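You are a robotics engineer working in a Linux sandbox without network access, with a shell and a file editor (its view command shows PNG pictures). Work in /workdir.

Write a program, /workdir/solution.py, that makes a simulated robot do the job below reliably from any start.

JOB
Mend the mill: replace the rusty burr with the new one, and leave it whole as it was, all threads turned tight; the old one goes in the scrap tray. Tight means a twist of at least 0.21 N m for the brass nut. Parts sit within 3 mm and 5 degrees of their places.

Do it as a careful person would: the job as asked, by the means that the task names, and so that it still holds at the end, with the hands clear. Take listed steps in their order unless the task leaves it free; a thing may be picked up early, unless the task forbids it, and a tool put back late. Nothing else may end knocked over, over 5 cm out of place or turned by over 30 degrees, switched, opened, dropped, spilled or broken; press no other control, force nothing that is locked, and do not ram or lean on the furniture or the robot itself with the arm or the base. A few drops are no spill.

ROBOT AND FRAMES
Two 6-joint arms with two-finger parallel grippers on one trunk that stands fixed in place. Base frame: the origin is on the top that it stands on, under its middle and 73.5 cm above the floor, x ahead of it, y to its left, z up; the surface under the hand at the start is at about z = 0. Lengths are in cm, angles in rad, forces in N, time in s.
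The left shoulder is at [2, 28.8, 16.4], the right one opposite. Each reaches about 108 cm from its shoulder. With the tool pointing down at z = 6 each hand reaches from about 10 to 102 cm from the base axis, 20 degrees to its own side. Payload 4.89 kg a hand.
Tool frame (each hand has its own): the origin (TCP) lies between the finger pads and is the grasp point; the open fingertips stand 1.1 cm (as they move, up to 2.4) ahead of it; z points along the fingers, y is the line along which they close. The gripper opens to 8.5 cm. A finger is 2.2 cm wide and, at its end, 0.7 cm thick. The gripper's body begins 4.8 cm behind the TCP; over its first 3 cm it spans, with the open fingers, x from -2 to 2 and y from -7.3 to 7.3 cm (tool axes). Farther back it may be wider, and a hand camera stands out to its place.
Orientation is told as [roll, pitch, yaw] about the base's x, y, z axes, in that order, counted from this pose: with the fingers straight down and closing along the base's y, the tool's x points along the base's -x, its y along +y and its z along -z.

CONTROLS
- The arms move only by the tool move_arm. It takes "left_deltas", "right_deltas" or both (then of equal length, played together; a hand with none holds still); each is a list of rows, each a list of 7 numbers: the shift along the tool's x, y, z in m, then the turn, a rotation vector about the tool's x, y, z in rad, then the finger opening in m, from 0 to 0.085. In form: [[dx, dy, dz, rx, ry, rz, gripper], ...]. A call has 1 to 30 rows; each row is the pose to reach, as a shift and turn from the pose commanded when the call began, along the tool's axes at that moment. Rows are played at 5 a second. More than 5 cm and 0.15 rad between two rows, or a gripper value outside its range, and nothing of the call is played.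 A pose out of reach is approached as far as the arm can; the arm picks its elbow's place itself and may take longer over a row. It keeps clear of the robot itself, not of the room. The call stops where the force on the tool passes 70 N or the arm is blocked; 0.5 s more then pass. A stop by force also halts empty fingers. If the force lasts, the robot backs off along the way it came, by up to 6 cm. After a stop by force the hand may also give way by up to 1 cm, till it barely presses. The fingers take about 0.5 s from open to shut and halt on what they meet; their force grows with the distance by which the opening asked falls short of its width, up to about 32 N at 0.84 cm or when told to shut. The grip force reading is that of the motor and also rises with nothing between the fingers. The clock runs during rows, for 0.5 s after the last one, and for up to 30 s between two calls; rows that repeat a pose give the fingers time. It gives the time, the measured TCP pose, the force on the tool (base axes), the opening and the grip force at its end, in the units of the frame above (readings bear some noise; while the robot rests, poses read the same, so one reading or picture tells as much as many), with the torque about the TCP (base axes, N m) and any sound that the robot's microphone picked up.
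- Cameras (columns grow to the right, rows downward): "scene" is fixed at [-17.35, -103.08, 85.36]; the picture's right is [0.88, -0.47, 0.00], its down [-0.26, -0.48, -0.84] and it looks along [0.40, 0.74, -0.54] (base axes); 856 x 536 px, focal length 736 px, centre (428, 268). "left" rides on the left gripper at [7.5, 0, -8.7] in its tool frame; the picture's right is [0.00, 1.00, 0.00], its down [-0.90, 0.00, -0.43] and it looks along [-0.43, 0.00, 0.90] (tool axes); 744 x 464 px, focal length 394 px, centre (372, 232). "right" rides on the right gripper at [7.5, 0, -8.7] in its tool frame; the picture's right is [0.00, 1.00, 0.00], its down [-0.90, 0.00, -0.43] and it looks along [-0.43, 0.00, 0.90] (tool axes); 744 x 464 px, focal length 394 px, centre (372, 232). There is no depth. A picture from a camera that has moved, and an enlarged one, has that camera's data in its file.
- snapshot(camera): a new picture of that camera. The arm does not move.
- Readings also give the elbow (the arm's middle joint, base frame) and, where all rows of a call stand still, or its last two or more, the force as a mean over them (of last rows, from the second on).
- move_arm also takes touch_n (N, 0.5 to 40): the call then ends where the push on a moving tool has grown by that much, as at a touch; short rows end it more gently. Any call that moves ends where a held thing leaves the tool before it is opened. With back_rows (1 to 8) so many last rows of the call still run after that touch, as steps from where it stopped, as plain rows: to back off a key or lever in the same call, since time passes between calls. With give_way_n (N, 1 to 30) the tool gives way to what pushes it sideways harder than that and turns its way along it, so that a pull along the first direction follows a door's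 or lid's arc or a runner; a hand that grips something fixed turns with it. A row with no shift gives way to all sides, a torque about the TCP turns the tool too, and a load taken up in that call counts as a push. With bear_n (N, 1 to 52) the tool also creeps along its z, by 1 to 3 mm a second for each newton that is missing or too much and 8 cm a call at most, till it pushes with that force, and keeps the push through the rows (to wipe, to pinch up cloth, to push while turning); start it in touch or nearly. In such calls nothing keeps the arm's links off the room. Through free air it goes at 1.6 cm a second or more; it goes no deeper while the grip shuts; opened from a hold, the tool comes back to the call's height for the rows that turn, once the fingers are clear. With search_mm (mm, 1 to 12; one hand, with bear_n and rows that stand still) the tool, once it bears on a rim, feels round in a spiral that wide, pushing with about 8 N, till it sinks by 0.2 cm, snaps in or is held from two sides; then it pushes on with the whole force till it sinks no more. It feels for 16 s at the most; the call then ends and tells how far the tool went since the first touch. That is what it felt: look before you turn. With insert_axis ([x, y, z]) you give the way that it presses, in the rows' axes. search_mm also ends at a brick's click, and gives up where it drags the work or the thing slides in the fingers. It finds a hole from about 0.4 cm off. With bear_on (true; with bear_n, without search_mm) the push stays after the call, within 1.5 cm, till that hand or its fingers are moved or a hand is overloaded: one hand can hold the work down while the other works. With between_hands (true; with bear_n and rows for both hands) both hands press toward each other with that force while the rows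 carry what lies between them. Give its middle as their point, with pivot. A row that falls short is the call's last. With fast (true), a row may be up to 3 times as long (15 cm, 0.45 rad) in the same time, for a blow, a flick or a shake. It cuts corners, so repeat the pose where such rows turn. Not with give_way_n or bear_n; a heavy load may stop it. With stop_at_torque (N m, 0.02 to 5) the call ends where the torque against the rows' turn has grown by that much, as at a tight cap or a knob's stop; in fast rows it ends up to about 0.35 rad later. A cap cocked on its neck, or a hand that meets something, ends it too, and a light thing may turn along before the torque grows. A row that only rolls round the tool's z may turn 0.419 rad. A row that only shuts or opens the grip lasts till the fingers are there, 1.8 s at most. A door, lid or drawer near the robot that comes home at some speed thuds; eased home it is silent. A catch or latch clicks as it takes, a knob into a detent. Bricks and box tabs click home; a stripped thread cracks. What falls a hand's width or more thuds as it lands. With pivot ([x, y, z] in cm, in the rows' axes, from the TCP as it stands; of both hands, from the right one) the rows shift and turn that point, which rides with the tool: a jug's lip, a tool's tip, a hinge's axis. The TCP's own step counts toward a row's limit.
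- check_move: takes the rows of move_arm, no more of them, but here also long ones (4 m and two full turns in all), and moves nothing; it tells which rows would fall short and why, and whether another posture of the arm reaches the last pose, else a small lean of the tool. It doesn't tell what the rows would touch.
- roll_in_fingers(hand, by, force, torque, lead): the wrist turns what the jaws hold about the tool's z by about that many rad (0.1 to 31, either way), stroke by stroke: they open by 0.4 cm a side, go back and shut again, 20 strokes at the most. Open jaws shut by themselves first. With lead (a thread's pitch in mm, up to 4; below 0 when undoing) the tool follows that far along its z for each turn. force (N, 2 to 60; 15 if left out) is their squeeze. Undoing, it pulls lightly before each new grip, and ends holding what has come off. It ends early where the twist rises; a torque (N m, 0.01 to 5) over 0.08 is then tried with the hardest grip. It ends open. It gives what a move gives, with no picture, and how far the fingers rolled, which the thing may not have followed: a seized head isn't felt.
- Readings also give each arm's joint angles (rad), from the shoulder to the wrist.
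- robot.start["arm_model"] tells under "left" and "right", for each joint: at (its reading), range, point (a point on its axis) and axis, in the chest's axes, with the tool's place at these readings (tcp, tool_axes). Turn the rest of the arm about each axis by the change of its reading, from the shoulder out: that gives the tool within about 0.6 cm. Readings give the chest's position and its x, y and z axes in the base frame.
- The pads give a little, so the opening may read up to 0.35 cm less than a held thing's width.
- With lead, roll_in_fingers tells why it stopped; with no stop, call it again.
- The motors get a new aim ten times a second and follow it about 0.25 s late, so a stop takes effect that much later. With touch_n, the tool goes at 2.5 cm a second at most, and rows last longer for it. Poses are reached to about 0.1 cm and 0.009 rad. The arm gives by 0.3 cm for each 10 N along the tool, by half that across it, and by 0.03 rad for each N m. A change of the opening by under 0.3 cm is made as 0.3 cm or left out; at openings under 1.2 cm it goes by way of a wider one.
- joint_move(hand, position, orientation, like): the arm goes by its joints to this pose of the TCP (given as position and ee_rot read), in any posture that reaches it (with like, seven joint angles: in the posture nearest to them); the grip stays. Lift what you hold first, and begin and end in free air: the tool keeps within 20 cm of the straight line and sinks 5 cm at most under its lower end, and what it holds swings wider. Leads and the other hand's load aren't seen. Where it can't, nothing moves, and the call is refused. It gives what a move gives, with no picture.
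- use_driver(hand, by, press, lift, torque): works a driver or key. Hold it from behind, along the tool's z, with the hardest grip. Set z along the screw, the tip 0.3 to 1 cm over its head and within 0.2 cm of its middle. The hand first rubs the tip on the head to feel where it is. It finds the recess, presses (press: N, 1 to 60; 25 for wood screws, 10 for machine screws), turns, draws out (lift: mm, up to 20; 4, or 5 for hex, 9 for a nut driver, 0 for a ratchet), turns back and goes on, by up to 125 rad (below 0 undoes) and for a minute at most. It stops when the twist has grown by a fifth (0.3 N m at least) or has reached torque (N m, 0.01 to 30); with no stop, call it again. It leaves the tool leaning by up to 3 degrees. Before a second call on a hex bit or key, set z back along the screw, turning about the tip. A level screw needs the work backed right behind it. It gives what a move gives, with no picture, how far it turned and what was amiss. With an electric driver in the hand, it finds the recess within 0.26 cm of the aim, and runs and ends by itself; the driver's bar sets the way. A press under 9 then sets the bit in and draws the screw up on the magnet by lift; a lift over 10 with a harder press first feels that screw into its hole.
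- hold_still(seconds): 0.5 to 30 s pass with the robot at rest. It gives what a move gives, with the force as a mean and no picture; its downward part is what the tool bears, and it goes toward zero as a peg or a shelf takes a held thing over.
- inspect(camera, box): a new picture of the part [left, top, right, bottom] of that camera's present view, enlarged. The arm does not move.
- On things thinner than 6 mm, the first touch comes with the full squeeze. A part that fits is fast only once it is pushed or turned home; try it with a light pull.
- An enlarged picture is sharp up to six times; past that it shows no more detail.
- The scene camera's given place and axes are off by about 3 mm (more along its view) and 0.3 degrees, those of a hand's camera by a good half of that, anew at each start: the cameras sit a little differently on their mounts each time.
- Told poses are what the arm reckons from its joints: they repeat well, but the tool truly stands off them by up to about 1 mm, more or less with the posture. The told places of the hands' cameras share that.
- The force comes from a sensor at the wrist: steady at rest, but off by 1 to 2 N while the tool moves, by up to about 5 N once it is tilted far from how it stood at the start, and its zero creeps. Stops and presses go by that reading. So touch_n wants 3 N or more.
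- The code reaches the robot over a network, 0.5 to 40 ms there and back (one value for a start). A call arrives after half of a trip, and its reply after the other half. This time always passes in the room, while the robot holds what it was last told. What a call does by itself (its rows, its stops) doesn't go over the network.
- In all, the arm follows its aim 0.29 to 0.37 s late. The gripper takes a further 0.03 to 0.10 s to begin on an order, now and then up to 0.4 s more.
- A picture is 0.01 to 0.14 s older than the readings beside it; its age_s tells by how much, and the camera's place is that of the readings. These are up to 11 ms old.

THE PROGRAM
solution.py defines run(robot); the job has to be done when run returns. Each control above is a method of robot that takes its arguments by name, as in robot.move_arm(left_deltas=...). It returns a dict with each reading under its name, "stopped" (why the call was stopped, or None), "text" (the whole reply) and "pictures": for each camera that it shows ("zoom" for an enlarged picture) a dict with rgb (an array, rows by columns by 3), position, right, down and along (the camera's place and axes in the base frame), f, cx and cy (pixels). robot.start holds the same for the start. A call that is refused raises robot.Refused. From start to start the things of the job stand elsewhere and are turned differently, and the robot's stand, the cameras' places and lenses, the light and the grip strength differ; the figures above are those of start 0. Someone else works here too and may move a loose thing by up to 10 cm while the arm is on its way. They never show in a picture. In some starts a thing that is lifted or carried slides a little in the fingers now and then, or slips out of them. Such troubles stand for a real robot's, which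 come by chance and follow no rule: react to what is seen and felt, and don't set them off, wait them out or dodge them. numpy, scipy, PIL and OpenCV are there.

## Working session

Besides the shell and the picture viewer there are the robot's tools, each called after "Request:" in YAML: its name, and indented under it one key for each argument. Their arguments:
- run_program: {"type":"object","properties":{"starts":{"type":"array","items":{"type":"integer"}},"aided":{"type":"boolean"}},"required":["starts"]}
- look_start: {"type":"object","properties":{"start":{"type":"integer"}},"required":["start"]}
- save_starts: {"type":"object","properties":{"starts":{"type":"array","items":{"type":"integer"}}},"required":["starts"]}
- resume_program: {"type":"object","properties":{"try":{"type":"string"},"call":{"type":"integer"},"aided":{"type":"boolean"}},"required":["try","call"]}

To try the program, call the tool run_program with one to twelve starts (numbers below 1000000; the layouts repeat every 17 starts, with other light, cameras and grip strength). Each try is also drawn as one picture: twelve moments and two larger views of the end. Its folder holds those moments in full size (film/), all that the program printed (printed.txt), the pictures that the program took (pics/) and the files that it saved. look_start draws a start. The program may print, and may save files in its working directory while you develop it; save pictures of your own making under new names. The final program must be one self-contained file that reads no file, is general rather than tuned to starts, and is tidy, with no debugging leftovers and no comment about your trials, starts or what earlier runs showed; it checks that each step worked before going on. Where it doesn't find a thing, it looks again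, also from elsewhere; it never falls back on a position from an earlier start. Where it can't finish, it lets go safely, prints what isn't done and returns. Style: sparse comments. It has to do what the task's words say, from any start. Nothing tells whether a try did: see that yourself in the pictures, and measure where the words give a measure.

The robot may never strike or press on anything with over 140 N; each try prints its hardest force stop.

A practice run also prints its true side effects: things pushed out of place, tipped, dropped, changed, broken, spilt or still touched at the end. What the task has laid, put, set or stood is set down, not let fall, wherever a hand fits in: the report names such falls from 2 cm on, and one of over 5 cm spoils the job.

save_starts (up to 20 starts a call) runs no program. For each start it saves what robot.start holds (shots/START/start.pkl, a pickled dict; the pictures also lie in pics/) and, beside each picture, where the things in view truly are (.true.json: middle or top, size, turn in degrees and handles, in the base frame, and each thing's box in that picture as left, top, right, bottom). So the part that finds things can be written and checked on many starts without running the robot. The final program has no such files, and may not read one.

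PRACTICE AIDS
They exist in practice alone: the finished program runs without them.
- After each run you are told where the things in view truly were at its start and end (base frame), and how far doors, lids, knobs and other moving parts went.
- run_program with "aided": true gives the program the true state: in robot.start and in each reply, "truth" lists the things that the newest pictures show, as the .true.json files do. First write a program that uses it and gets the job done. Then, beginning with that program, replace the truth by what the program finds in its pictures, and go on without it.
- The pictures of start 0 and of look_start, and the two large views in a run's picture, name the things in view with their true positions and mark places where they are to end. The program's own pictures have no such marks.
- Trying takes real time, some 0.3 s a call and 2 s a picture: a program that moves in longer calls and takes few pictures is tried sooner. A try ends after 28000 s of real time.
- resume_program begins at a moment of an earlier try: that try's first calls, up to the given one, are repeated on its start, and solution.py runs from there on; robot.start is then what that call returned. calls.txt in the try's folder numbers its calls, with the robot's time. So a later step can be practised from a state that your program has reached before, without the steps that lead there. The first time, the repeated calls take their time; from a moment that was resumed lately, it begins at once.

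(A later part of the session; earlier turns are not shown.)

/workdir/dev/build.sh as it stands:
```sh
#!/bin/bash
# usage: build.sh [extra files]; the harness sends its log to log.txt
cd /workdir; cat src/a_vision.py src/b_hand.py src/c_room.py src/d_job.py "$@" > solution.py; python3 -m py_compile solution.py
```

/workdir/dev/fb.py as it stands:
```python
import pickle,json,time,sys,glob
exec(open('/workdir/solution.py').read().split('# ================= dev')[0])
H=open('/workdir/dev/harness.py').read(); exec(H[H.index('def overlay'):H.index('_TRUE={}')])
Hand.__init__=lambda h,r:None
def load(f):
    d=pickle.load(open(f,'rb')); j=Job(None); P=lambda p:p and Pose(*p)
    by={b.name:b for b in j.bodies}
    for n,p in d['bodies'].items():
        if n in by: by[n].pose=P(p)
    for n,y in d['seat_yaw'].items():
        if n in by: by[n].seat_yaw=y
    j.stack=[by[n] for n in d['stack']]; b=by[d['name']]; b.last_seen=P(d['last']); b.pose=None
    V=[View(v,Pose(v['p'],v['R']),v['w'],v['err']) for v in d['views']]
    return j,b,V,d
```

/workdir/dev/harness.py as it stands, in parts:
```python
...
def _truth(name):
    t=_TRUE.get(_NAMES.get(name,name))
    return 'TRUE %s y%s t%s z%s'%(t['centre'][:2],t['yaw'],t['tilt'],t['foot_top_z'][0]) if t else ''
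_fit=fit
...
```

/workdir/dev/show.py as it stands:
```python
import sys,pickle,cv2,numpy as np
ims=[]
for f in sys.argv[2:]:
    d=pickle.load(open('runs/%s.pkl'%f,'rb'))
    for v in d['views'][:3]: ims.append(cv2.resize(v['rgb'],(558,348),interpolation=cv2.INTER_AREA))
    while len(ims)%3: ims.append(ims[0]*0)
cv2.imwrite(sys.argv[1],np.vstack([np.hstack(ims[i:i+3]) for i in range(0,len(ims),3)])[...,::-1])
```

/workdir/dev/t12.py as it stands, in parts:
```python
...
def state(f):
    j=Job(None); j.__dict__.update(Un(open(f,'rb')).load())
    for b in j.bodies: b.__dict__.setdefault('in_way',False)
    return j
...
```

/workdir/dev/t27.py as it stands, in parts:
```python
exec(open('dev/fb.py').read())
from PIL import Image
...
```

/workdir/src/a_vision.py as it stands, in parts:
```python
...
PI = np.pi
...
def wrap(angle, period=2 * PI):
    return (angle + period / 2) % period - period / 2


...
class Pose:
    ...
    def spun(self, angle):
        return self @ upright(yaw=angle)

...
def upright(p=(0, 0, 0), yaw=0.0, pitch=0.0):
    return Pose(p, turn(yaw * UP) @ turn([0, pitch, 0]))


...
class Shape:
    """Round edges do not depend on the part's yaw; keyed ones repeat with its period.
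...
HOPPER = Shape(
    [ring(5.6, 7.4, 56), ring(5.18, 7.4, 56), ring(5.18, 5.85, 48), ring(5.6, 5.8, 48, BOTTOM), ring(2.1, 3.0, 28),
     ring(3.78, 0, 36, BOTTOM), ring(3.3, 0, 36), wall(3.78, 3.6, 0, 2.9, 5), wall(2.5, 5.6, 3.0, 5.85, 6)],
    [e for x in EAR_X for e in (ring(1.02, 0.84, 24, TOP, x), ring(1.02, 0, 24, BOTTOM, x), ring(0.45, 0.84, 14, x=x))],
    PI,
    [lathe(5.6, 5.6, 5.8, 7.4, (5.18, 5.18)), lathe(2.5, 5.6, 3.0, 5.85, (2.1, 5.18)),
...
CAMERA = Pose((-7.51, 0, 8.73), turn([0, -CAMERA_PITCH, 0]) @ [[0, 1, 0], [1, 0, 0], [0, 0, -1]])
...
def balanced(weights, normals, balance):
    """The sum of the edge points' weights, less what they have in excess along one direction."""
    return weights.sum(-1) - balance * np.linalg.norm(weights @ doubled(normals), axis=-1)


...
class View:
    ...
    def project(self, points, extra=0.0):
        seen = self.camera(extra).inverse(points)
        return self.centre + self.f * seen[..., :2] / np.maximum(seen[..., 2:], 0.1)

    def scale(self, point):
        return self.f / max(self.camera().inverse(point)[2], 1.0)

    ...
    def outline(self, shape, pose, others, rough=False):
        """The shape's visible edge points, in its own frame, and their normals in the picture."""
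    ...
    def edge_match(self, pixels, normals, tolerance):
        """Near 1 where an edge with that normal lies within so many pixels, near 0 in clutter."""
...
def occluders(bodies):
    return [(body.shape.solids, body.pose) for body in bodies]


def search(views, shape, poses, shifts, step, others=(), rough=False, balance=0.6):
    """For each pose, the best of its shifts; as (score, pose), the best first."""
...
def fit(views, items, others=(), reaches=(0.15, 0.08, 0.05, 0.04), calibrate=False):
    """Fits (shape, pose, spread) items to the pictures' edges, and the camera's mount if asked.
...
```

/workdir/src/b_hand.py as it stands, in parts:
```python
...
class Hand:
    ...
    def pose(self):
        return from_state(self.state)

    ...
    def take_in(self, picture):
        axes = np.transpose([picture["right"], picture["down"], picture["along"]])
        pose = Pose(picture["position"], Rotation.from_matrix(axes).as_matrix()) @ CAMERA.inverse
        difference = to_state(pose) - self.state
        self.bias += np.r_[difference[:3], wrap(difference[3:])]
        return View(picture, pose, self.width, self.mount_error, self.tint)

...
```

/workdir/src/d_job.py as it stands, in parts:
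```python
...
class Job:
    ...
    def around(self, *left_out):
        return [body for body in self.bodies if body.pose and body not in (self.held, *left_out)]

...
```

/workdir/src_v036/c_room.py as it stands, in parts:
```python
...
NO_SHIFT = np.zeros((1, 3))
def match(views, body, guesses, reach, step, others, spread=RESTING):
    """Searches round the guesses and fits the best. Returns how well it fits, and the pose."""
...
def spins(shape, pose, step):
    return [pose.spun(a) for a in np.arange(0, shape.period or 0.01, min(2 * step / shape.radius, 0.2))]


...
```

```bash
cd /workdir; dev/build.sh dev/harness.py; python3 dev/show.py /tmp/a.png 036_start92/close_320 036_start92/close_454; grep -n "hopper" runs/036_start92/log.txt | sed -n 1,60p | cut -c1-200
```

```text
59: 144  == take hopper t=256 
61: 148  hopper q0.93 [26.45 14.88 8.50] y91.0 t0.0  TRUE [26.5, 14.9] y-90.0 t0 z8.5 #15
64: 154  hopper q0.88 [26.34 14.82 23.68] y89.9 t0.8 grasp [-0.03 -5.29 -8.36] rpy[0.7 0.3 -1.0] TRUE [26.5, 14.9] y-90.0 t1 z23.6 #16
65: 154  == lay_aside hopper t=275 
66: 157  hopper q0.88 [22.20 -20.00 1.95] y-45.3 t0.9 grasp [-0.02 -5.27 -8.39] rpy[0.8 0.2 -1.2] TRUE [22.2, -20.0] y135.0 t1 z1.8 #17
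68: 162  hopper q0.88 [21.94 -19.97 -0.00] y-45.3 t0.0  TRUE [22.0, -20.0] y135.0 t0 z0.0 #18
116: 271  == take hopper t=504 try 2
117: 275  hopper q0.87 [21.96 -19.97 -0.00] y-45.1 t0.0  TRUE [22.0, -20.0] y135.0 t0 z0.0 #31
120: 280  hopper q0.89 [22.01 -19.93 2.93] y-45.4 t0.8 grasp [-0.01 5.29 -8.38] rpy[0.6 -0.1 179.5] TRUE [22.0, -20.0] y135.0 t1 z2.8 #32
121: 280  == lay_aside hopper t=519 try 2
122: 283  hopper q0.88 [22.03 -20.00 1.98] y-45.3 t0.5 grasp [-0.01 5.27 -8.40] rpy[0.9 -0.1 179.6] TRUE [22.1, -20.1] y135.0 t1 z1.9 #33
124: 288  hopper q0.88 [22.00 -20.01 0.00] y-45.4 t0.0  TRUE [22.1, -20.0] y135.0 t0 z0.0 #34
129: 291  == take hopper t=534 try 3
130: 295  hopper q0.87 [21.98 -20.01 0.00] y-45.8 t0.0  TRUE [22.1, -20.0] y135.0 t0 z0.0 #35
133: 298  !! pinch Mishap the hopper is not where it was
135: 302  == find hopper t=554 
137: 320  hopper q0.91 [23.19 -26.80 -0.00] y7.2 t0.0  TRUE [23.3, -26.9] y126.0 t0 z0.0 #36
138: 320  == take hopper t=576 try 4
139: 323  hopper q0.83 [23.19 -26.85 -0.00] y17.2 t0.0  TRUE [23.3, -26.9] y126.0 t0 z0.0 #37
142: 328  hopper q0.79 [23.09 -26.79 2.94] y19.1 t0.9 grasp [0.01 -5.30 -8.37] rpy[0.6 0.0 2.2] TRUE [23.2, -26.9] y125.0 t1 z2.8 #38
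143: 328  == lay_aside hopper t=591 try 3
144: 331  hopper q0.71 [21.51 -19.45 3.78] y-25.1 t9.7 grasp [-1.07 -5.28 -8.17] rpy[1.1 9.5 2.8] TRUE [22.1, -19.8] y79.0 t9 z2.6 #39
146: 336  hopper q0.80 [21.58 -19.80 -0.00] y-14.3 t0.0  TRUE [21.6, -19.8] y76.0 t0 z0.0 #40
151: 339  == take hopper t=608 try 5
152: 342  hopper q0.84 [21.56 -19.84 -0.00] y-1.8 t0.0  TRUE [21.6, -19.8] y76.0 t0 z0.0 #41
155: 347  hopper q0.79 [21.40 -19.77 2.92] y0.8 t1.2 grasp [-0.09 -5.27 -8.40] rpy[0.8 0.7 2.5] TRUE [21.5, -19.9] y75.0 t1 z2.8 #42
156: 347  == lay_aside hopper t=617 try 4
157: 350  hopper q0.80 [22.01 -20.02 1.93] y-42.7 t0.2 grasp [-0.10 -5.26 -8.42] rpy[1.0 0.8 4.0] TRUE [22.1, -20.0] y30.0 t0 z1.9 #43
159: 355  hopper q0.85 [21.96 -20.05 -0.00] y-33.1 t0.0  TRUE [22.0, -20.1] y29.0 t0 z0.0 #44
164: 358  == take hopper t=634 try 6
165: 361  hopper q0.85 [21.97 -20.05 -0.00] y-21.2 t0.0  TRUE [22.0, -20.1] y29.0 t0 z0.0 #45
168: 366  hopper q0.81 [21.94 -19.95 2.85] y-21.3 t1.0 grasp [-0.05 -5.29 -8.41] rpy[0.7 0.4 -0.2] TRUE [22.0, -20.0] y29.0 t1 z2.7 #46
169: 366  == lay_aside hopper t=643 try 5
170: 369  hopper q0.81 [21.98 -19.90 1.97] y24.3 t0.6 grasp [-0.06 -5.26 -8.43] rpy[0.9 0.5 0.4] TRUE [22.1, -20.0] y74.0 t1 z1.9 #47
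172: 374  hopper q0.84 [22.05 -19.93 -0.00] y36.7 t0.0  TRUE [22.1, -20.0] y74.0 t0 z0.0 #48
177: 377  == take hopper t=660 try 7
178: 380  hopper q0.84 [22.06 -19.92 -0.00] y26.6 t0.0  TRUE [22.1, -20.0] y74.0 t0 z0.0 #49
181: 385  hopper q0.75 [22.08 -20.04 2.98] y28.3 t0.8 grasp [-0.05 5.28 -8.35] rpy[-0.6 0.5 1.6] TRUE [22.2, -20.0] y74.0 t1 z2.9 #50
182: 385  == lay_aside hopper t=670 try 6
183: 388  hopper q0.80 [22.26 -19.96 1.45] y73.4 t1.8 grasp [0.02 5.14 -8.91] rpy[-1.9 -0.0 1.9] TRUE [22.2, -20.0] y126.0 t2 z1.2 #51
185: 393  hopper q0.85 [22.03 -20.02 0.00] y62.3 t0.0  TRUE [22.1, -20.1] y126.0 t0 z0.0 #52
190: 396  == take hopper t=687 try 8
191: 399  hopper q0.84 [22.03 -20.02 0.00] y49.0 t0.0  TRUE [22.1, -20.1] y126.0 t0 z0.0 #53
194: 404  hopper q0.80 [22.14 -20.12 2.59] y47.2 t1.2 grasp [-0.02 5.24 -8.74] rpy[-1.0 0.3 -1.6] TRUE [22.2, -20.1] y128.0 t1 z2.4 #54
195: 404  == lay_aside hopper t=696 try 7
196: 407  hopper q0.80 [22.17 -20.06 1.62] y45.6 t1.5 grasp [-0.03 5.04 -9.09] rpy[-2.6 0.2 -3.2] TRUE [22.2, -20.0] y128.0 t2 z1.4 #55
198: 412  hopper q0.84 [22.06 -20.02 -0.00] y38.6 t0.0  TRUE [22.1, -20.0] y129.0 t0 z0.0 #56
203: 415  == take hopper t=712 try 9
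204: 418  hopper q0.83 [22.05 -20.03 -0.00] y52.4 t0.0  TRUE [22.1, -20.0] y129.0 t0 z0.0 #57
207: 423  hopper q0.79 [21.96 -20.05 2.94] y52.8 t1.0 grasp [-0.06 -5.28 -8.39] rpy[0.8 0.5 0.6] TRUE [22.1, -20.0] y129.0 t1 z2.8 #58
208: 423  == lay_aside hopper t=722 try 8
209: 426  hopper q0.81 [18.71 -17.60 3.94] y8.8 t5.5 grasp [0.52 -5.14 -8.24] rpy[1.7 -4.1 1.7] TRUE [18.5, -17.8] y86.0 t6 z3.2 #59
213: 429  == lay_aside hopper t=729 try 9
214: 431  INJECTED drop of hopper at [22.1 -14.3 15.1]
218: 436  == find hopper t=740 try 2
220: 454  hopper q0.91 [22.04 -17.77 -0.01] y52.5 t0.0  TRUE [22.1, -17.8] y52.0 t0 z0.0 #60
221: 454  == take hopper t=763 try 10
222: 457  hopper q0.88 [22.06 -17.82 -0.01] y52.0 t0.0  TRUE [22.1, -17.8] y52.0 t0 z0.0 #61
225: 462  hopper q0.88 [21.71 -17.75 2.14] y51.9 t2.9 grasp [-0.09 -5.01 -9.07] rpy[2.7 0.7 0.1] TRUE [22.1, -17.9] y52.0 t1 z2.3 #62
226: 462  == lay_aside hopper t=779 try 10
```

View /tmp/a.png

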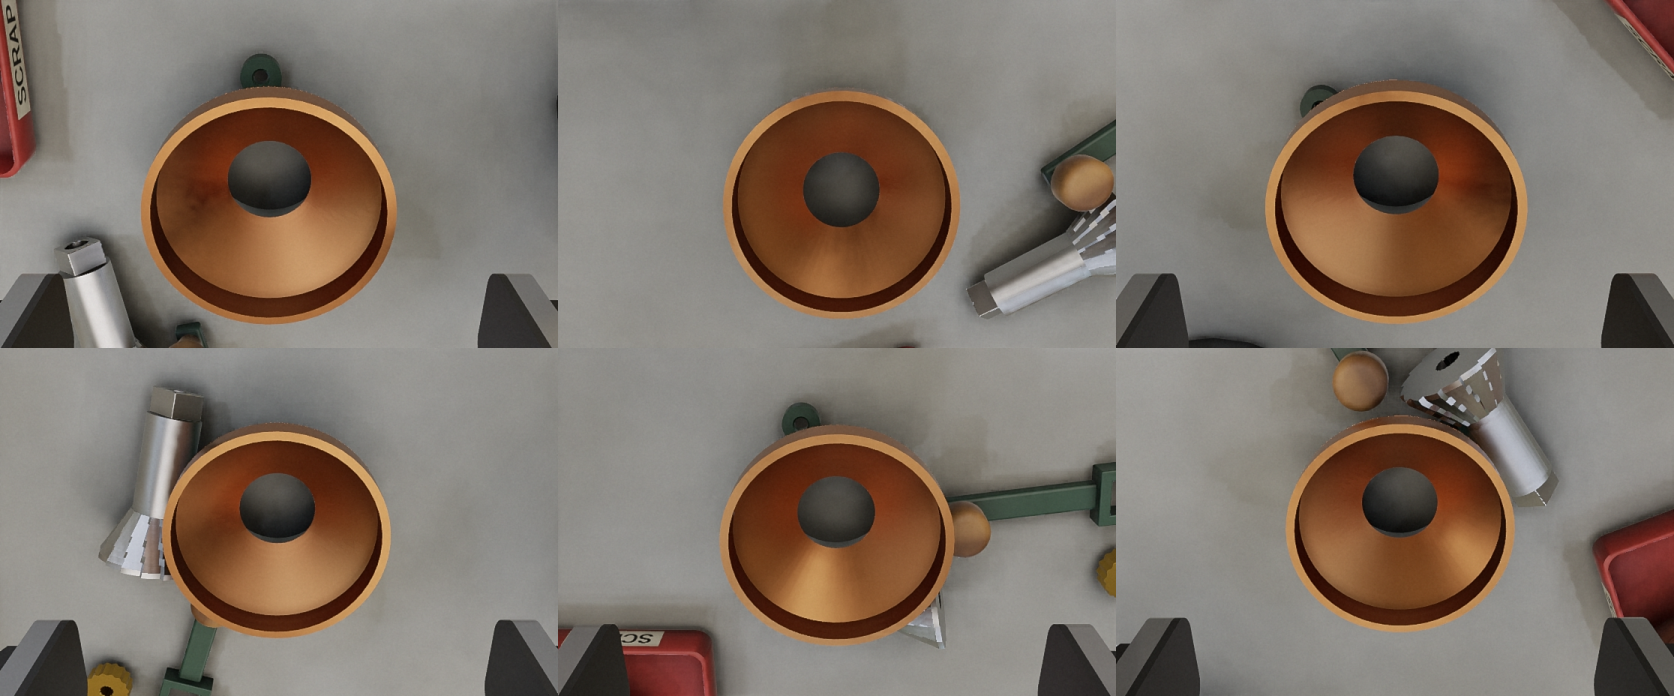

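```bash
cd /workdir; cat > dev/t24.py <<'E'
exec(open('dev/fb.py').read())
EARS=Shape([], [HOPPER.edges[HOPPER.keyed]], PI, HOPPER.solids, [HOPPER.patch])
def tot(views,shape,pose,step,others,balance=0.6):
    t=c=0
    for view in views:
        points,normals=view.outline(shape,pose,occluders(others))
        if len(points):
            m=view.edge_match(view.project(pose(points))[None],normals,step*view.scale(pose(shape.middle)))
            t+=balanced(m,normals,balance)[0]; c+=balanced(np.ones(len(points)),normals,balance)
    return t,c
for f in sorted(glob.glob('runs/0[23]*/close_*.pkl')):
    d=pickle.load(open(f,'rb'))
    if d['name']!='hopper' or not d['truth'] or d['truth']['tilt']>5 or len(d['views'])<2: continue
    j,b,V,d=load(f); o=j.around(b); t=d['truth']
    p=upright((*t['centre'][:2],t['foot_top_z'][0]),np.radians(t['yaw']))
    sh,p=match(V,b,[p],0.4,0.1,o)
    if sh<.4: continue
    S=spins(HOPPER,upright(p.p,np.radians(t['yaw'])+.02),0.15)
    R=np.array([tot(V,EARS,s,0.1,o) for s in S]); a=np.degrees(wrap(np.array([s.yaw for s in S])-np.radians(t['yaw']),PI))
    sc=R[:,0]-.2*R[:,1]; far=np.abs(a)>15
    print(f[5:-4],len(V),'z%.1f'%p.p[2],'true t%.1f c%.0f'%tuple(R[0]),'best %.0f %.1f'%(a[sc.argmax()],sc.max()),'far %.1f'%sc[far].max(),'farmin %.1f'%sc[far].min())
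E
python3 dev/t24.py
```

```text
023_start0/close_229 3 z8.5 true t7.3 c49 best 1 -2.5 far -10.5 farmin -20.4
023_start12/close_232 3 z8.5 true t16.2 c59 best 0 6.9 far -10.4 farmin -19.8
023_start3/close_253 3 z8.5 true t14.2 c57 best 0 3.1 far -10.8 farmin -23.6
024_start3/close_331 3 z8.5 true t14.1 c57 best 1 2.6 far -10.3 farmin -23.8
024_start5/close_295 3 z8.5 true t7.6 c53 best 0 -2.2 far -12.5 farmin -21.3
025_start27/close_262 3 z-0.2 true t3.0 c36 best -3 5.7 far 0.0 farmin -12.3
025_start29/close_429 3 z-0.0 true t17.7 c56 best 0 17.3 far -9.5 farmin -22.2
025_start29/close_965 3 z0.0 true t27.3 c58 best 0 23.1 far -12.3 farmin -24.8
025_start29/close_995 3 z-0.0 true t22.6 c63 best 0 22.0 far -13.3 farmin -24.9
025_start32/close_193 3 z-0.0 true t24.4 c56 best 1 13.2 far -12.6 farmin -20.8
026_start39/close_282 3 z-0.0 true t23.4 c59 best 0 22.9 far -13.0 farmin -24.5
026_start42/close_177 3 z8.5 true t10.8 c54 best 0 0.3 far -12.2 farmin -21.7
026_start42/close_212 3 z-0.0 true t30.9 c62 best 0 19.0 far -12.3 farmin -24.5
028_start37/close_191 3 z0.4 true t10.9 c45 best 0 6.2 far -6.0 farmin -19.6
028_start42/close_176 3 z8.5 true t10.9 c55 best 0 3.0 far -11.2 farmin -21.3
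028_start42/close_213 3 z-0.0 true t15.8 c51 best 0 7.3 far -11.2 farmin -21.2
028_start49/close_176 3 z8.5 true t9.5 c50 best 0 3.2 far -12.7 farmin -19.4
034_start69/close_160 3 z-0.0 true t18.1 c53 best 0 12.2 far -12.7 farmin -20.6
034_start73/close_248 3 z-0.0 true t23.8 c60 best 0 22.6 far -15.1 farmin -24.2
035_start75/close_160 3 z8.5 true t12.3 c54 best 0 2.8 far -11.8 farmin -21.3
035_start75/close_195 3 z-0.0 true t23.3 c65 best 0 17.4 far -12.1 farmin -21.6
035_start82/close_340 3 z-0.0 true t16.4 c58 best 0 14.1 far -15.1 farmin -24.0
035_start83/close_198 3 z-0.0 true t8.9 c46 best 0 3.9 far -9.6 farmin -22.3
035_start85/close_204 3 z0.0 true t14.3 c58 best 0 11.9 far -10.7 farmin -23.4
035_start85/close_345 3 z0.0 true t17.5 c74 best 0 8.2 far -12.4 farmin -24.8
036_start89/close_179 3 z-0.0 true t8.4 c52 best 0 7.0 far -9.1 farmin -23.5
036_start91/close_504 3 z-0.0 true t20.7 c58 best 0 16.8 far -11.8 farmin -20.7
036_start92/close_320 3 z-0.0 true t17.3 c54 best 0 12.2 far -4.2 farmin -22.3
036_start92/close_454 3 z-0.0 true t10.0 c36 best 0 4.8 far -7.0 farmin -18.9
```

```bash
cd /workdir; cat dev/t12.py; ls runs/036_start92/pics | sed -n 1,12p; cat runs/036_start92/pics/$(ls runs/036_start92/pics | grep zoom | grep -v true | grep json | head -1); sed -n 160,163p runs/036_start92/calls.txt | cut -c1-200; ls runs/036_start92/pics | grep -E "^0?(16[0-3]|0[45])" | head -30
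```

```text
exec(open('dev/fb.py').read())
class Un(pickle.Unpickler):
    def persistent_load(s,n): return globals()[n]
def state(f):
    j=Job(None); j.__dict__.update(Un(open(f,'rb')).load())
    for b in j.bodies: b.__dict__.setdefault('in_way',False)
    return j
if __name__=='__main__':
  ims=[]
  for r in sorted(glob.glob('runs/02[56]_start*')):
    fs=sorted(glob.glob(r+'/state_*.pk'),key=lambda f:int(f.split('_')[-1][:-3]))
    j=state(fs[2]); R=j.room
    im=np.zeros(R.bare.shape+(3,),np.uint8)+60; im[R.bare]=(200,200,200); im[R.ground>20]=(200,60,60); im[R.ground==12]=(60,60,200); im[(R.heights>0)&(R.ground<0)]=(60,200,60)
    im=cv2.resize(im[::-1,::-1],None,fx=3,fy=3,interpolation=cv2.INTER_NEAREST)
    for x in (50,60,70): cv2.line(im,(0,(79-x)*3),(330,(79-x)*3),(255,255,0),1)
    cv2.putText(im,r[-2:],(3,250),0,.6,(255,255,255),1); ims.append(im)
  sheet(ims,'pics/t12.png',6)
000_left.json
000_left.png
000_right.json
000_right.png
000_scene.json
000_scene.png
003_right.json
003_right.png
006_right.json
006_right.png
008_right.json
008_right.png
{"position": [21.12, 9.51, 36.99], "right": [-0.7054, 0.7088, 0.0043], "down": [0.6404, 0.6348, 0.4324], "along": [0.3037, 0.3078, -0.9017], "f": 668.2, "cx": 374.5, "cy": 363.3, "age_s": 0.05}160 286.2 s move_arm
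161 288.0 s move_arm
162 288.1 s inspect
163 288.4 s check_move
160_zoom.json
160_zoom.png
```

```bash
cd /workdir; cat > dev/t25.py <<'E'
__name__='x'; exec(open('dev/t12.py').read())
import os,re
EARS=Shape([], [HOPPER.edges[HOPPER.keyed]], PI, HOPPER.solids, [HOPPER.patch])
TINY=(.02,.02,.02,.002,.002,.005)
ims=[]
for r in sorted(glob.glob('runs/03[456]_start*')):
    for l in open(r+'/log.txt'):
        m=re.match(r' *(\d+) +hopper q(\S+) \[(.*?)\] y(\S+) t0.0  TRUE .* y(\S+) t',l)
        if not m or not os.path.exists(r+'/state_%s.pk'%m[1]): continue
        j=state(r+'/state_%s.pk'%m[1]); cam=j.hand.pose@CAMERA
        if not j.hopper.pose: continue
        c=[f for f in glob.glob(r+'/pics/*.json') if 'true' not in f and abs(int(os.path.basename(f).split('_')[0])-int(m[1]))<8]
        c=[f for f in c if np.linalg.norm(json.load(open(f))['position']-cam.p)<.1]
        if not c: continue
        f=sorted(c)[-1]; pic=json.load(open(f)); pic['rgb']=cv2.imread(f[:-4]+'png')[...,::-1]
        j.hand.tint=1.; v=j.hand.take_in(pic); o=j.around(j.hopper)
        out=[]
        for a in (0,.45,-.45):
            p=j.hopper.pose.spun(a); n=len(v.outline(EARS,p,occluders(o))[0])
            out+=[n,fit([v],[(EARS,p,TINY)],o,(.05,))[0][0],search([v],EARS,[p],NO_SHIFT,.1,o)[0][0]]
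        print(r[5:],m[1],'z%.1f'%j.hopper.pose.p[2],'err %4.0f'%wrap(float(m[4])-float(m[5]),180),' | '.join('n%2d fit %.2f s %5.2f'%tuple(out[k:k+3]) for k in (0,3,6)))
E
python3 dev/t25.py | sort -k3,3 -k8,8 | awk '{print}' | head -120
```

```text
(no output)
```

```bash
cd /workdir; ls runs/036_start92/pics | grep json | grep -v true | tr '\n' ' ' | cut -c1-900; sed -n 1,22p runs/036_start92/calls.txt | cut -c1-60 | tr '\n' ';'
```

```text
000_left.json 000_right.json 000_scene.json 003_right.json 006_right.json 008_right.json 012_right.json 016_right.json 019_right.json 023_right.json 027_zoom.json 028_zoom.json 1001_zoom.json 1007_zoom.json 1014_zoom.json 1017_zoom.json 1018_zoom.json 1021_right.json 1022_zoom.json 1023_zoom.json 1026_right.json 1027_zoom.json 1028_zoom.json 107_zoom.json 111_zoom.json 117_zoom.json 121_zoom.json 122_zoom.json 127_zoom.json 138_right.json 141_right.json 145_right.json 148_zoom.json 151_zoom.json 155_zoom.json 159_zoom.json 160_zoom.json 166_right.json 169_right.json 174_zoom.json 178_zoom.json 179_zoom.json 186_right.json 189_right.json 194_zoom.json 198_zoom.json 199_zoom.json 206_zoom.json 217_right.json 220_right.json 223_right.json 226_zoom.json 230_zoom.json 233_zoom.json 236_zoom.json 242_zoom.json 245_right.json 247_zoom.json 259_right.json 262_right.json 266_right.json 270_zoom.j
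1 2.3 s move_arm;2 4.9 s move_arm;3 5.0 s snapshot;4 6.8 s move_arm;5 6.8 s snapshot;6 8.5 s move_arm;7 8.5 s snapshot;8 27.3 s check_move;9 31.2 s move_arm;10 31.2 s snapshot;11 31.2 s check_move;12 34.7 s move_arm;13 34.7 s snapshot;14 34.7 s check_move;15 38.2 s move_arm;16 38.2 s snapshot;17 38.3 s check_move;18 41.7 s move_arm;19 41.8 s snapshot;20 42.9 s check_move;21 47.6 s move_arm;22 47.6 s inspect;
```

```bash
cd /workdir; python3 - <<'E'
s=open('dev/t25.py').read()
s=s.replace("if 'true' not in f and abs(int(os.path.basename(f).split('_')[0])-int(m[1]))<8]","if 'true' not in f and ('zoom' in f or 'right' in f)]")
s=s.replace("<.1]","<.03]")
s=s.replace("f=sorted(c)[-1];","f=min(c,key=lambda f:abs(int(os.path.basename(f).split('_')[0])-1.1*int(m[1])));")
open('dev/t25.py','w').write(s)
E
python3 dev/t25.py > /tmp/t25.txt; wc -l /tmp/t25.txt; grep z8.5 /tmp/t25.txt | cut -c1-120; grep -v z8.5 /tmp/t25.txt | cut -c1-120| awk 'NR%4==0'
```

```text
68 /tmp/t25.txt
034_start63 204 z8.5 err   -1 n19 fit 0.41 s  0.04 | n20 fit 0.13 s -0.10 | n 7 fit 0.06 s  0.03
034_start64 251 z8.5 err   -2 n20 fit 0.47 s  0.04 | n21 fit 0.23 s -0.08 | n 9 fit 0.05 s  0.04
034_start65 212 z8.5 err   -1 n16 fit 0.31 s  0.04 | n20 fit 0.07 s -0.04 | n 5 fit 0.07 s  0.04
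034_start66 289 z8.5 err    0 n21 fit 0.42 s  0.06 | n21 fit 0.00 s -0.10 | n 7 fit 0.00 s  0.01
034_start67 226 z8.5 err    2 n16 fit 0.46 s  0.05 | n 5 fit 0.07 s  0.06 | n20 fit 0.07 s -0.06
034_start68 213 z8.5 err    1 n20 fit 0.47 s  0.02 | n 7 fit 0.06 s  0.05 | n21 fit 0.13 s -0.09
034_start69 228 z8.5 err   -0 n20 fit 0.37 s  0.06 | n 7 fit 0.06 s  0.03 | n20 fit 0.07 s -0.10
034_start70 284 z8.5 err   -1 n20 fit 0.47 s  0.06 | n20 fit 0.20 s -0.06 | n 9 fit 0.16 s  0.01
034_start71 242 z8.5 err    2 n16 fit 0.46 s  0.05 | n 6 fit 0.19 s  0.04 | n20 fit 0.07 s -0.06
034_start72 276 z8.5 err    2 n16 fit 0.46 s  0.05 | n 6 fit 0.12 s  0.05 | n20 fit 0.23 s -0.09
034_start73 270 z8.5 err    1 n18 fit 0.43 s  0.08 | n20 fit 0.17 s -0.10 | n 6 fit 0.12 s  0.02
034_start74 293 z8.5 err    2 n21 fit 0.42 s  0.06 | n 7 fit 0.12 s  0.05 | n21 fit 0.13 s -0.06
035_start75 309 z8.5 err    1 n18 fit 0.39 s  0.05 | n 6 fit 0.06 s  0.05 | n21 fit 0.03 s -0.08
035_start76 297 z8.5 err   -2 n18 fit 0.39 s  0.07 | n21 fit 0.10 s -0.09 | n 5 fit 0.07 s  0.04
035_start79 307 z8.5 err    2 n20 fit 0.43 s  0.03 | n 7 fit 0.06 s  0.05 | n21 fit 0.10 s -0.08
035_start80 483 z8.5 err  -45 n17 fit 0.15 s -0.05 | n21 fit 0.10 s -0.10 | n 7 fit 0.29 s  0.06
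035_start82 362 z8.5 err    1 n20 fit 0.37 s  0.04 | n 9 fit 0.11 s  0.02 | n21 fit 0.03 s -0.12
035_start83 261 z8.5 err    2 n16 fit 0.38 s  0.04 | n 5 fit 0.07 s  0.05 | n19 fit 0.14 s -0.06
035_start85 368 z8.5 err   -1 n20 fit 0.37 s -0.00 | n20 fit 0.13 s -0.09 | n10 fit 0.05 s  0.03
035_start86 269 z8.5 err   -1 n20 fit 0.43 s  0.05 | n21 fit 0.26 s -0.10 | n 9 fit 0.11 s  0.02
036_start78 383 z8.5 err   -0 n16 fit 0.58 s  0.08 | n22 fit 0.16 s -0.10 | n 5 fit 0.07 s  0.04
036_start81 327 z8.5 err   -2 n20 fit 0.53 s  0.03 | n19 fit 0.07 s -0.07 | n 8 fit 0.06 s  0.04
036_start88 206 z8.5 err   -1 n20 fit 0.33 s  0.06 | n22 fit 0.03 s -0.09 | n 7 fit 0.06 s  0.05
036_start89 278 z8.5 err   -1 n21 fit 0.39 s  0.07 | n 8 fit 0.17 s  0.03 | n21 fit 0.06 s -0.09
036_start90 265 z8.5 err   -2 n19 fit 0.48 s  0.04 | n21 fit 0.16 s -0.07 | n 7 fit 0.12 s  0.05
036_start91 526 z8.5 err    1 n16 fit 0.42 s  0.01 | n 4 fit 0.07 s  0.04 | n21 fit 0.13 s -0.06
036_start92 636 z8.5 err    1 n17 fit 0.48 s  0.02 | n 4 fit 0.07 s  0.05 | n20 fit 0.07 s -0.08
034_start65 146 z0.0 err   -0 n22 fit 0.56 s  0.23 | n28 fit 0.13 s -0.07 | n12 fit 0.18 s  0.01
034_start69 160 z-0.0 err    0 n 1 fit 0.00 s  0.01 | n22 fit 0.16 s -0.03 | n 7 fit 0.06 s  0.04
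034_start73 248 z-0.0 err   -0 n33 fit 0.72 s  0.36 | n39 fit 0.18 s -0.05 | n20 fit 0.13 s -0.11
035_start77 145 z0.0 err    0 n21 fit 0.58 s  0.25 | n11 fit 0.14 s -0.01 | n27 fit 0.14 s -0.08
035_start82 340 z-0.0 err   -0 n25 fit 0.54 s  0.19 | n 7 fit 0.00 s  0.01 | n33 fit 0.12 s -0.05
036_start77 146 z0.0 err    1 n21 fit 0.61 s  0.22 | n 8 fit 0.17 s  0.01 | n26 fit 0.08 s -0.08
036_start89 179 z-0.0 err   -1 n 9 fit 0.16 s  0.09 | n26 fit 0.14 s -0.12 | n 0 fit 0.00 s  0.00
036_start92 162 z-0.0 err   -0 n23 fit 0.55 s  0.14 | n 9 fit 0.05 s  0.01 | n22 fit 0.22 s -0.07
036_start92 355 z-0.0 err  -62 n16 fit 0.23 s -0.00 | n 0 fit 0.00 s  0.00 | n30 fit 0.10 s -0.06
036_start92 454 z-0.0 err    0 n 7 fit 0.06 s -0.06 | n 5 fit 0.13 s -0.08 | n 0 fit 0.00 s  0.00
```

```bash
cd /workdir; grep -n -A28 "INJECTED drop of rusty" runs/036_start81/log.txt | grep -v align | cut -c1-190 | head -50; tail -5 runs/036_start81/printed.txt; grep -l "INJECTED drop of rusty" runs/0*/log.txt
```

```text
88: 189  INJECTED drop of rusty burr at [35.5 1.4 17.7]
89- 190  grip w 0.0 F [-0.2  0.4 -0.6]
90- 190  !! travel Mishap the held thing left the tool
91- 190  == recover  t=329 
92- 194  == find rusty burr t=337 
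93- 212  guess [32.0 -1.7 4.3] t100 -> ok cpu 38
94- 212  rusty burr q0.84 [31.69 -2.28 4.47] y118.7 t70.4  TRUE [31.6, -2.3] y4.0 t71 z-1.3 #26
95- 212  == scrap rusty burr t=361 try 2
96- 212  == take rusty burr t=361 try 2
97- 213  spare grip [-0.13 0.49 5.77] w 2.98 tilt in part 89 world 37 rest 0.1 t100 z-0.0
98- 215  rusty burr q0.83 [31.71 -2.28 4.47] y-61.2 t70.4  TRUE [31.6, -2.3] y4.0 t71 z-1.3 #27
100- 218  grip w 3.04 F [-1.8  3.6 -0.5]
101- 220  rusty burr q0.83 [33.94 -1.81 7.44] y-61.0 t69.7 grasp [5.74 0.01 -0.63] rpy[89.1 15.0 -90.2] TRUE [33.9, -1.8] y4.0 t70 z1.7 #28
102- 223  scrap tray q0.63 [34.58 -7.87 -0.00] y89.0 t0.0  TRUE [34.6, -8.2] y178.0 t0 z0.0 #29
103- 225  rusty burr q0.81 [34.10 -7.37 4.53] y-151.0 t99.9 grasp [5.74 -0.01 -0.62] rpy[89.2 14.9 -90.4] TRUE [34.1, -7.4] y-173.0 t101 z0.0 #30
104- 227  stop: stopped in row 6 (right hand): TOUCH; the   [33.41, -6.72, 2.92] F [0.7, 0.4, -2.4] w 3.04
105- 229  !! set_down Mishap the rusty burr is not where it was
106- 229  == recover  t=404 try 2
107- 233  == find rusty burr t=411 try 2
108- 251  guess [34.0 -7.6 2.4] t100 -> ok cpu 91
109- 251  rusty burr q0.79 [34.12 -7.48 2.54] y29.3 t100.3  TRUE [34.0, -7.4] y-170.0 t100 z-2.1 #31
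110- 251  == mount new burr t=462 
111- 251  == take new burr t=462 
112- 254  new burr q0.85 [20.58 -4.82 0.00] y46.4 t0.0  TRUE [20.6, -4.8] y-133.0 t0 z0.0 #32
114- 257  grip w 2.93 F [-0.9  0.2  0.5]
115- 259  new burr q0.76 [20.57 -4.78 3.04] y45.6 t0.3 grasp [0.02 0.04 -8.29] rpy[0.2 -0.1 -0.7] TRUE [20.5, -4.8] y-133.0 t0 z3.0 #33
116- 262  mill q0.84 [36.70 14.45 0.01] y154.6 t0.0  TRUE [36.7, 14.4] y-25.0 t0 z0.0 #34
runs/025_start25/log.txt
runs/025_start26/log.txt
runs/025_start29/log.txt
runs/026_start33/log.txt
runs/026_start34/log.txt
runs/026_start37/log.txt
runs/026_start39/log.txt
runs/026_start40/log.txt
runs/028_start34/log.txt
runs/028_start37/log.txt
runs/028_start43/log.txt
runs/028_start44/log.txt
runs/028_start47/log.txt
runs/034_start66/log.txt
runs/034_start74/log.txt
runs/035_start76/log.txt
runs/035_start78/log.txt
runs/035_start79/log.txt
runs/036_start78/log.txt
runs/036_start81/log.txt
runs/036_start92/log.txt
```

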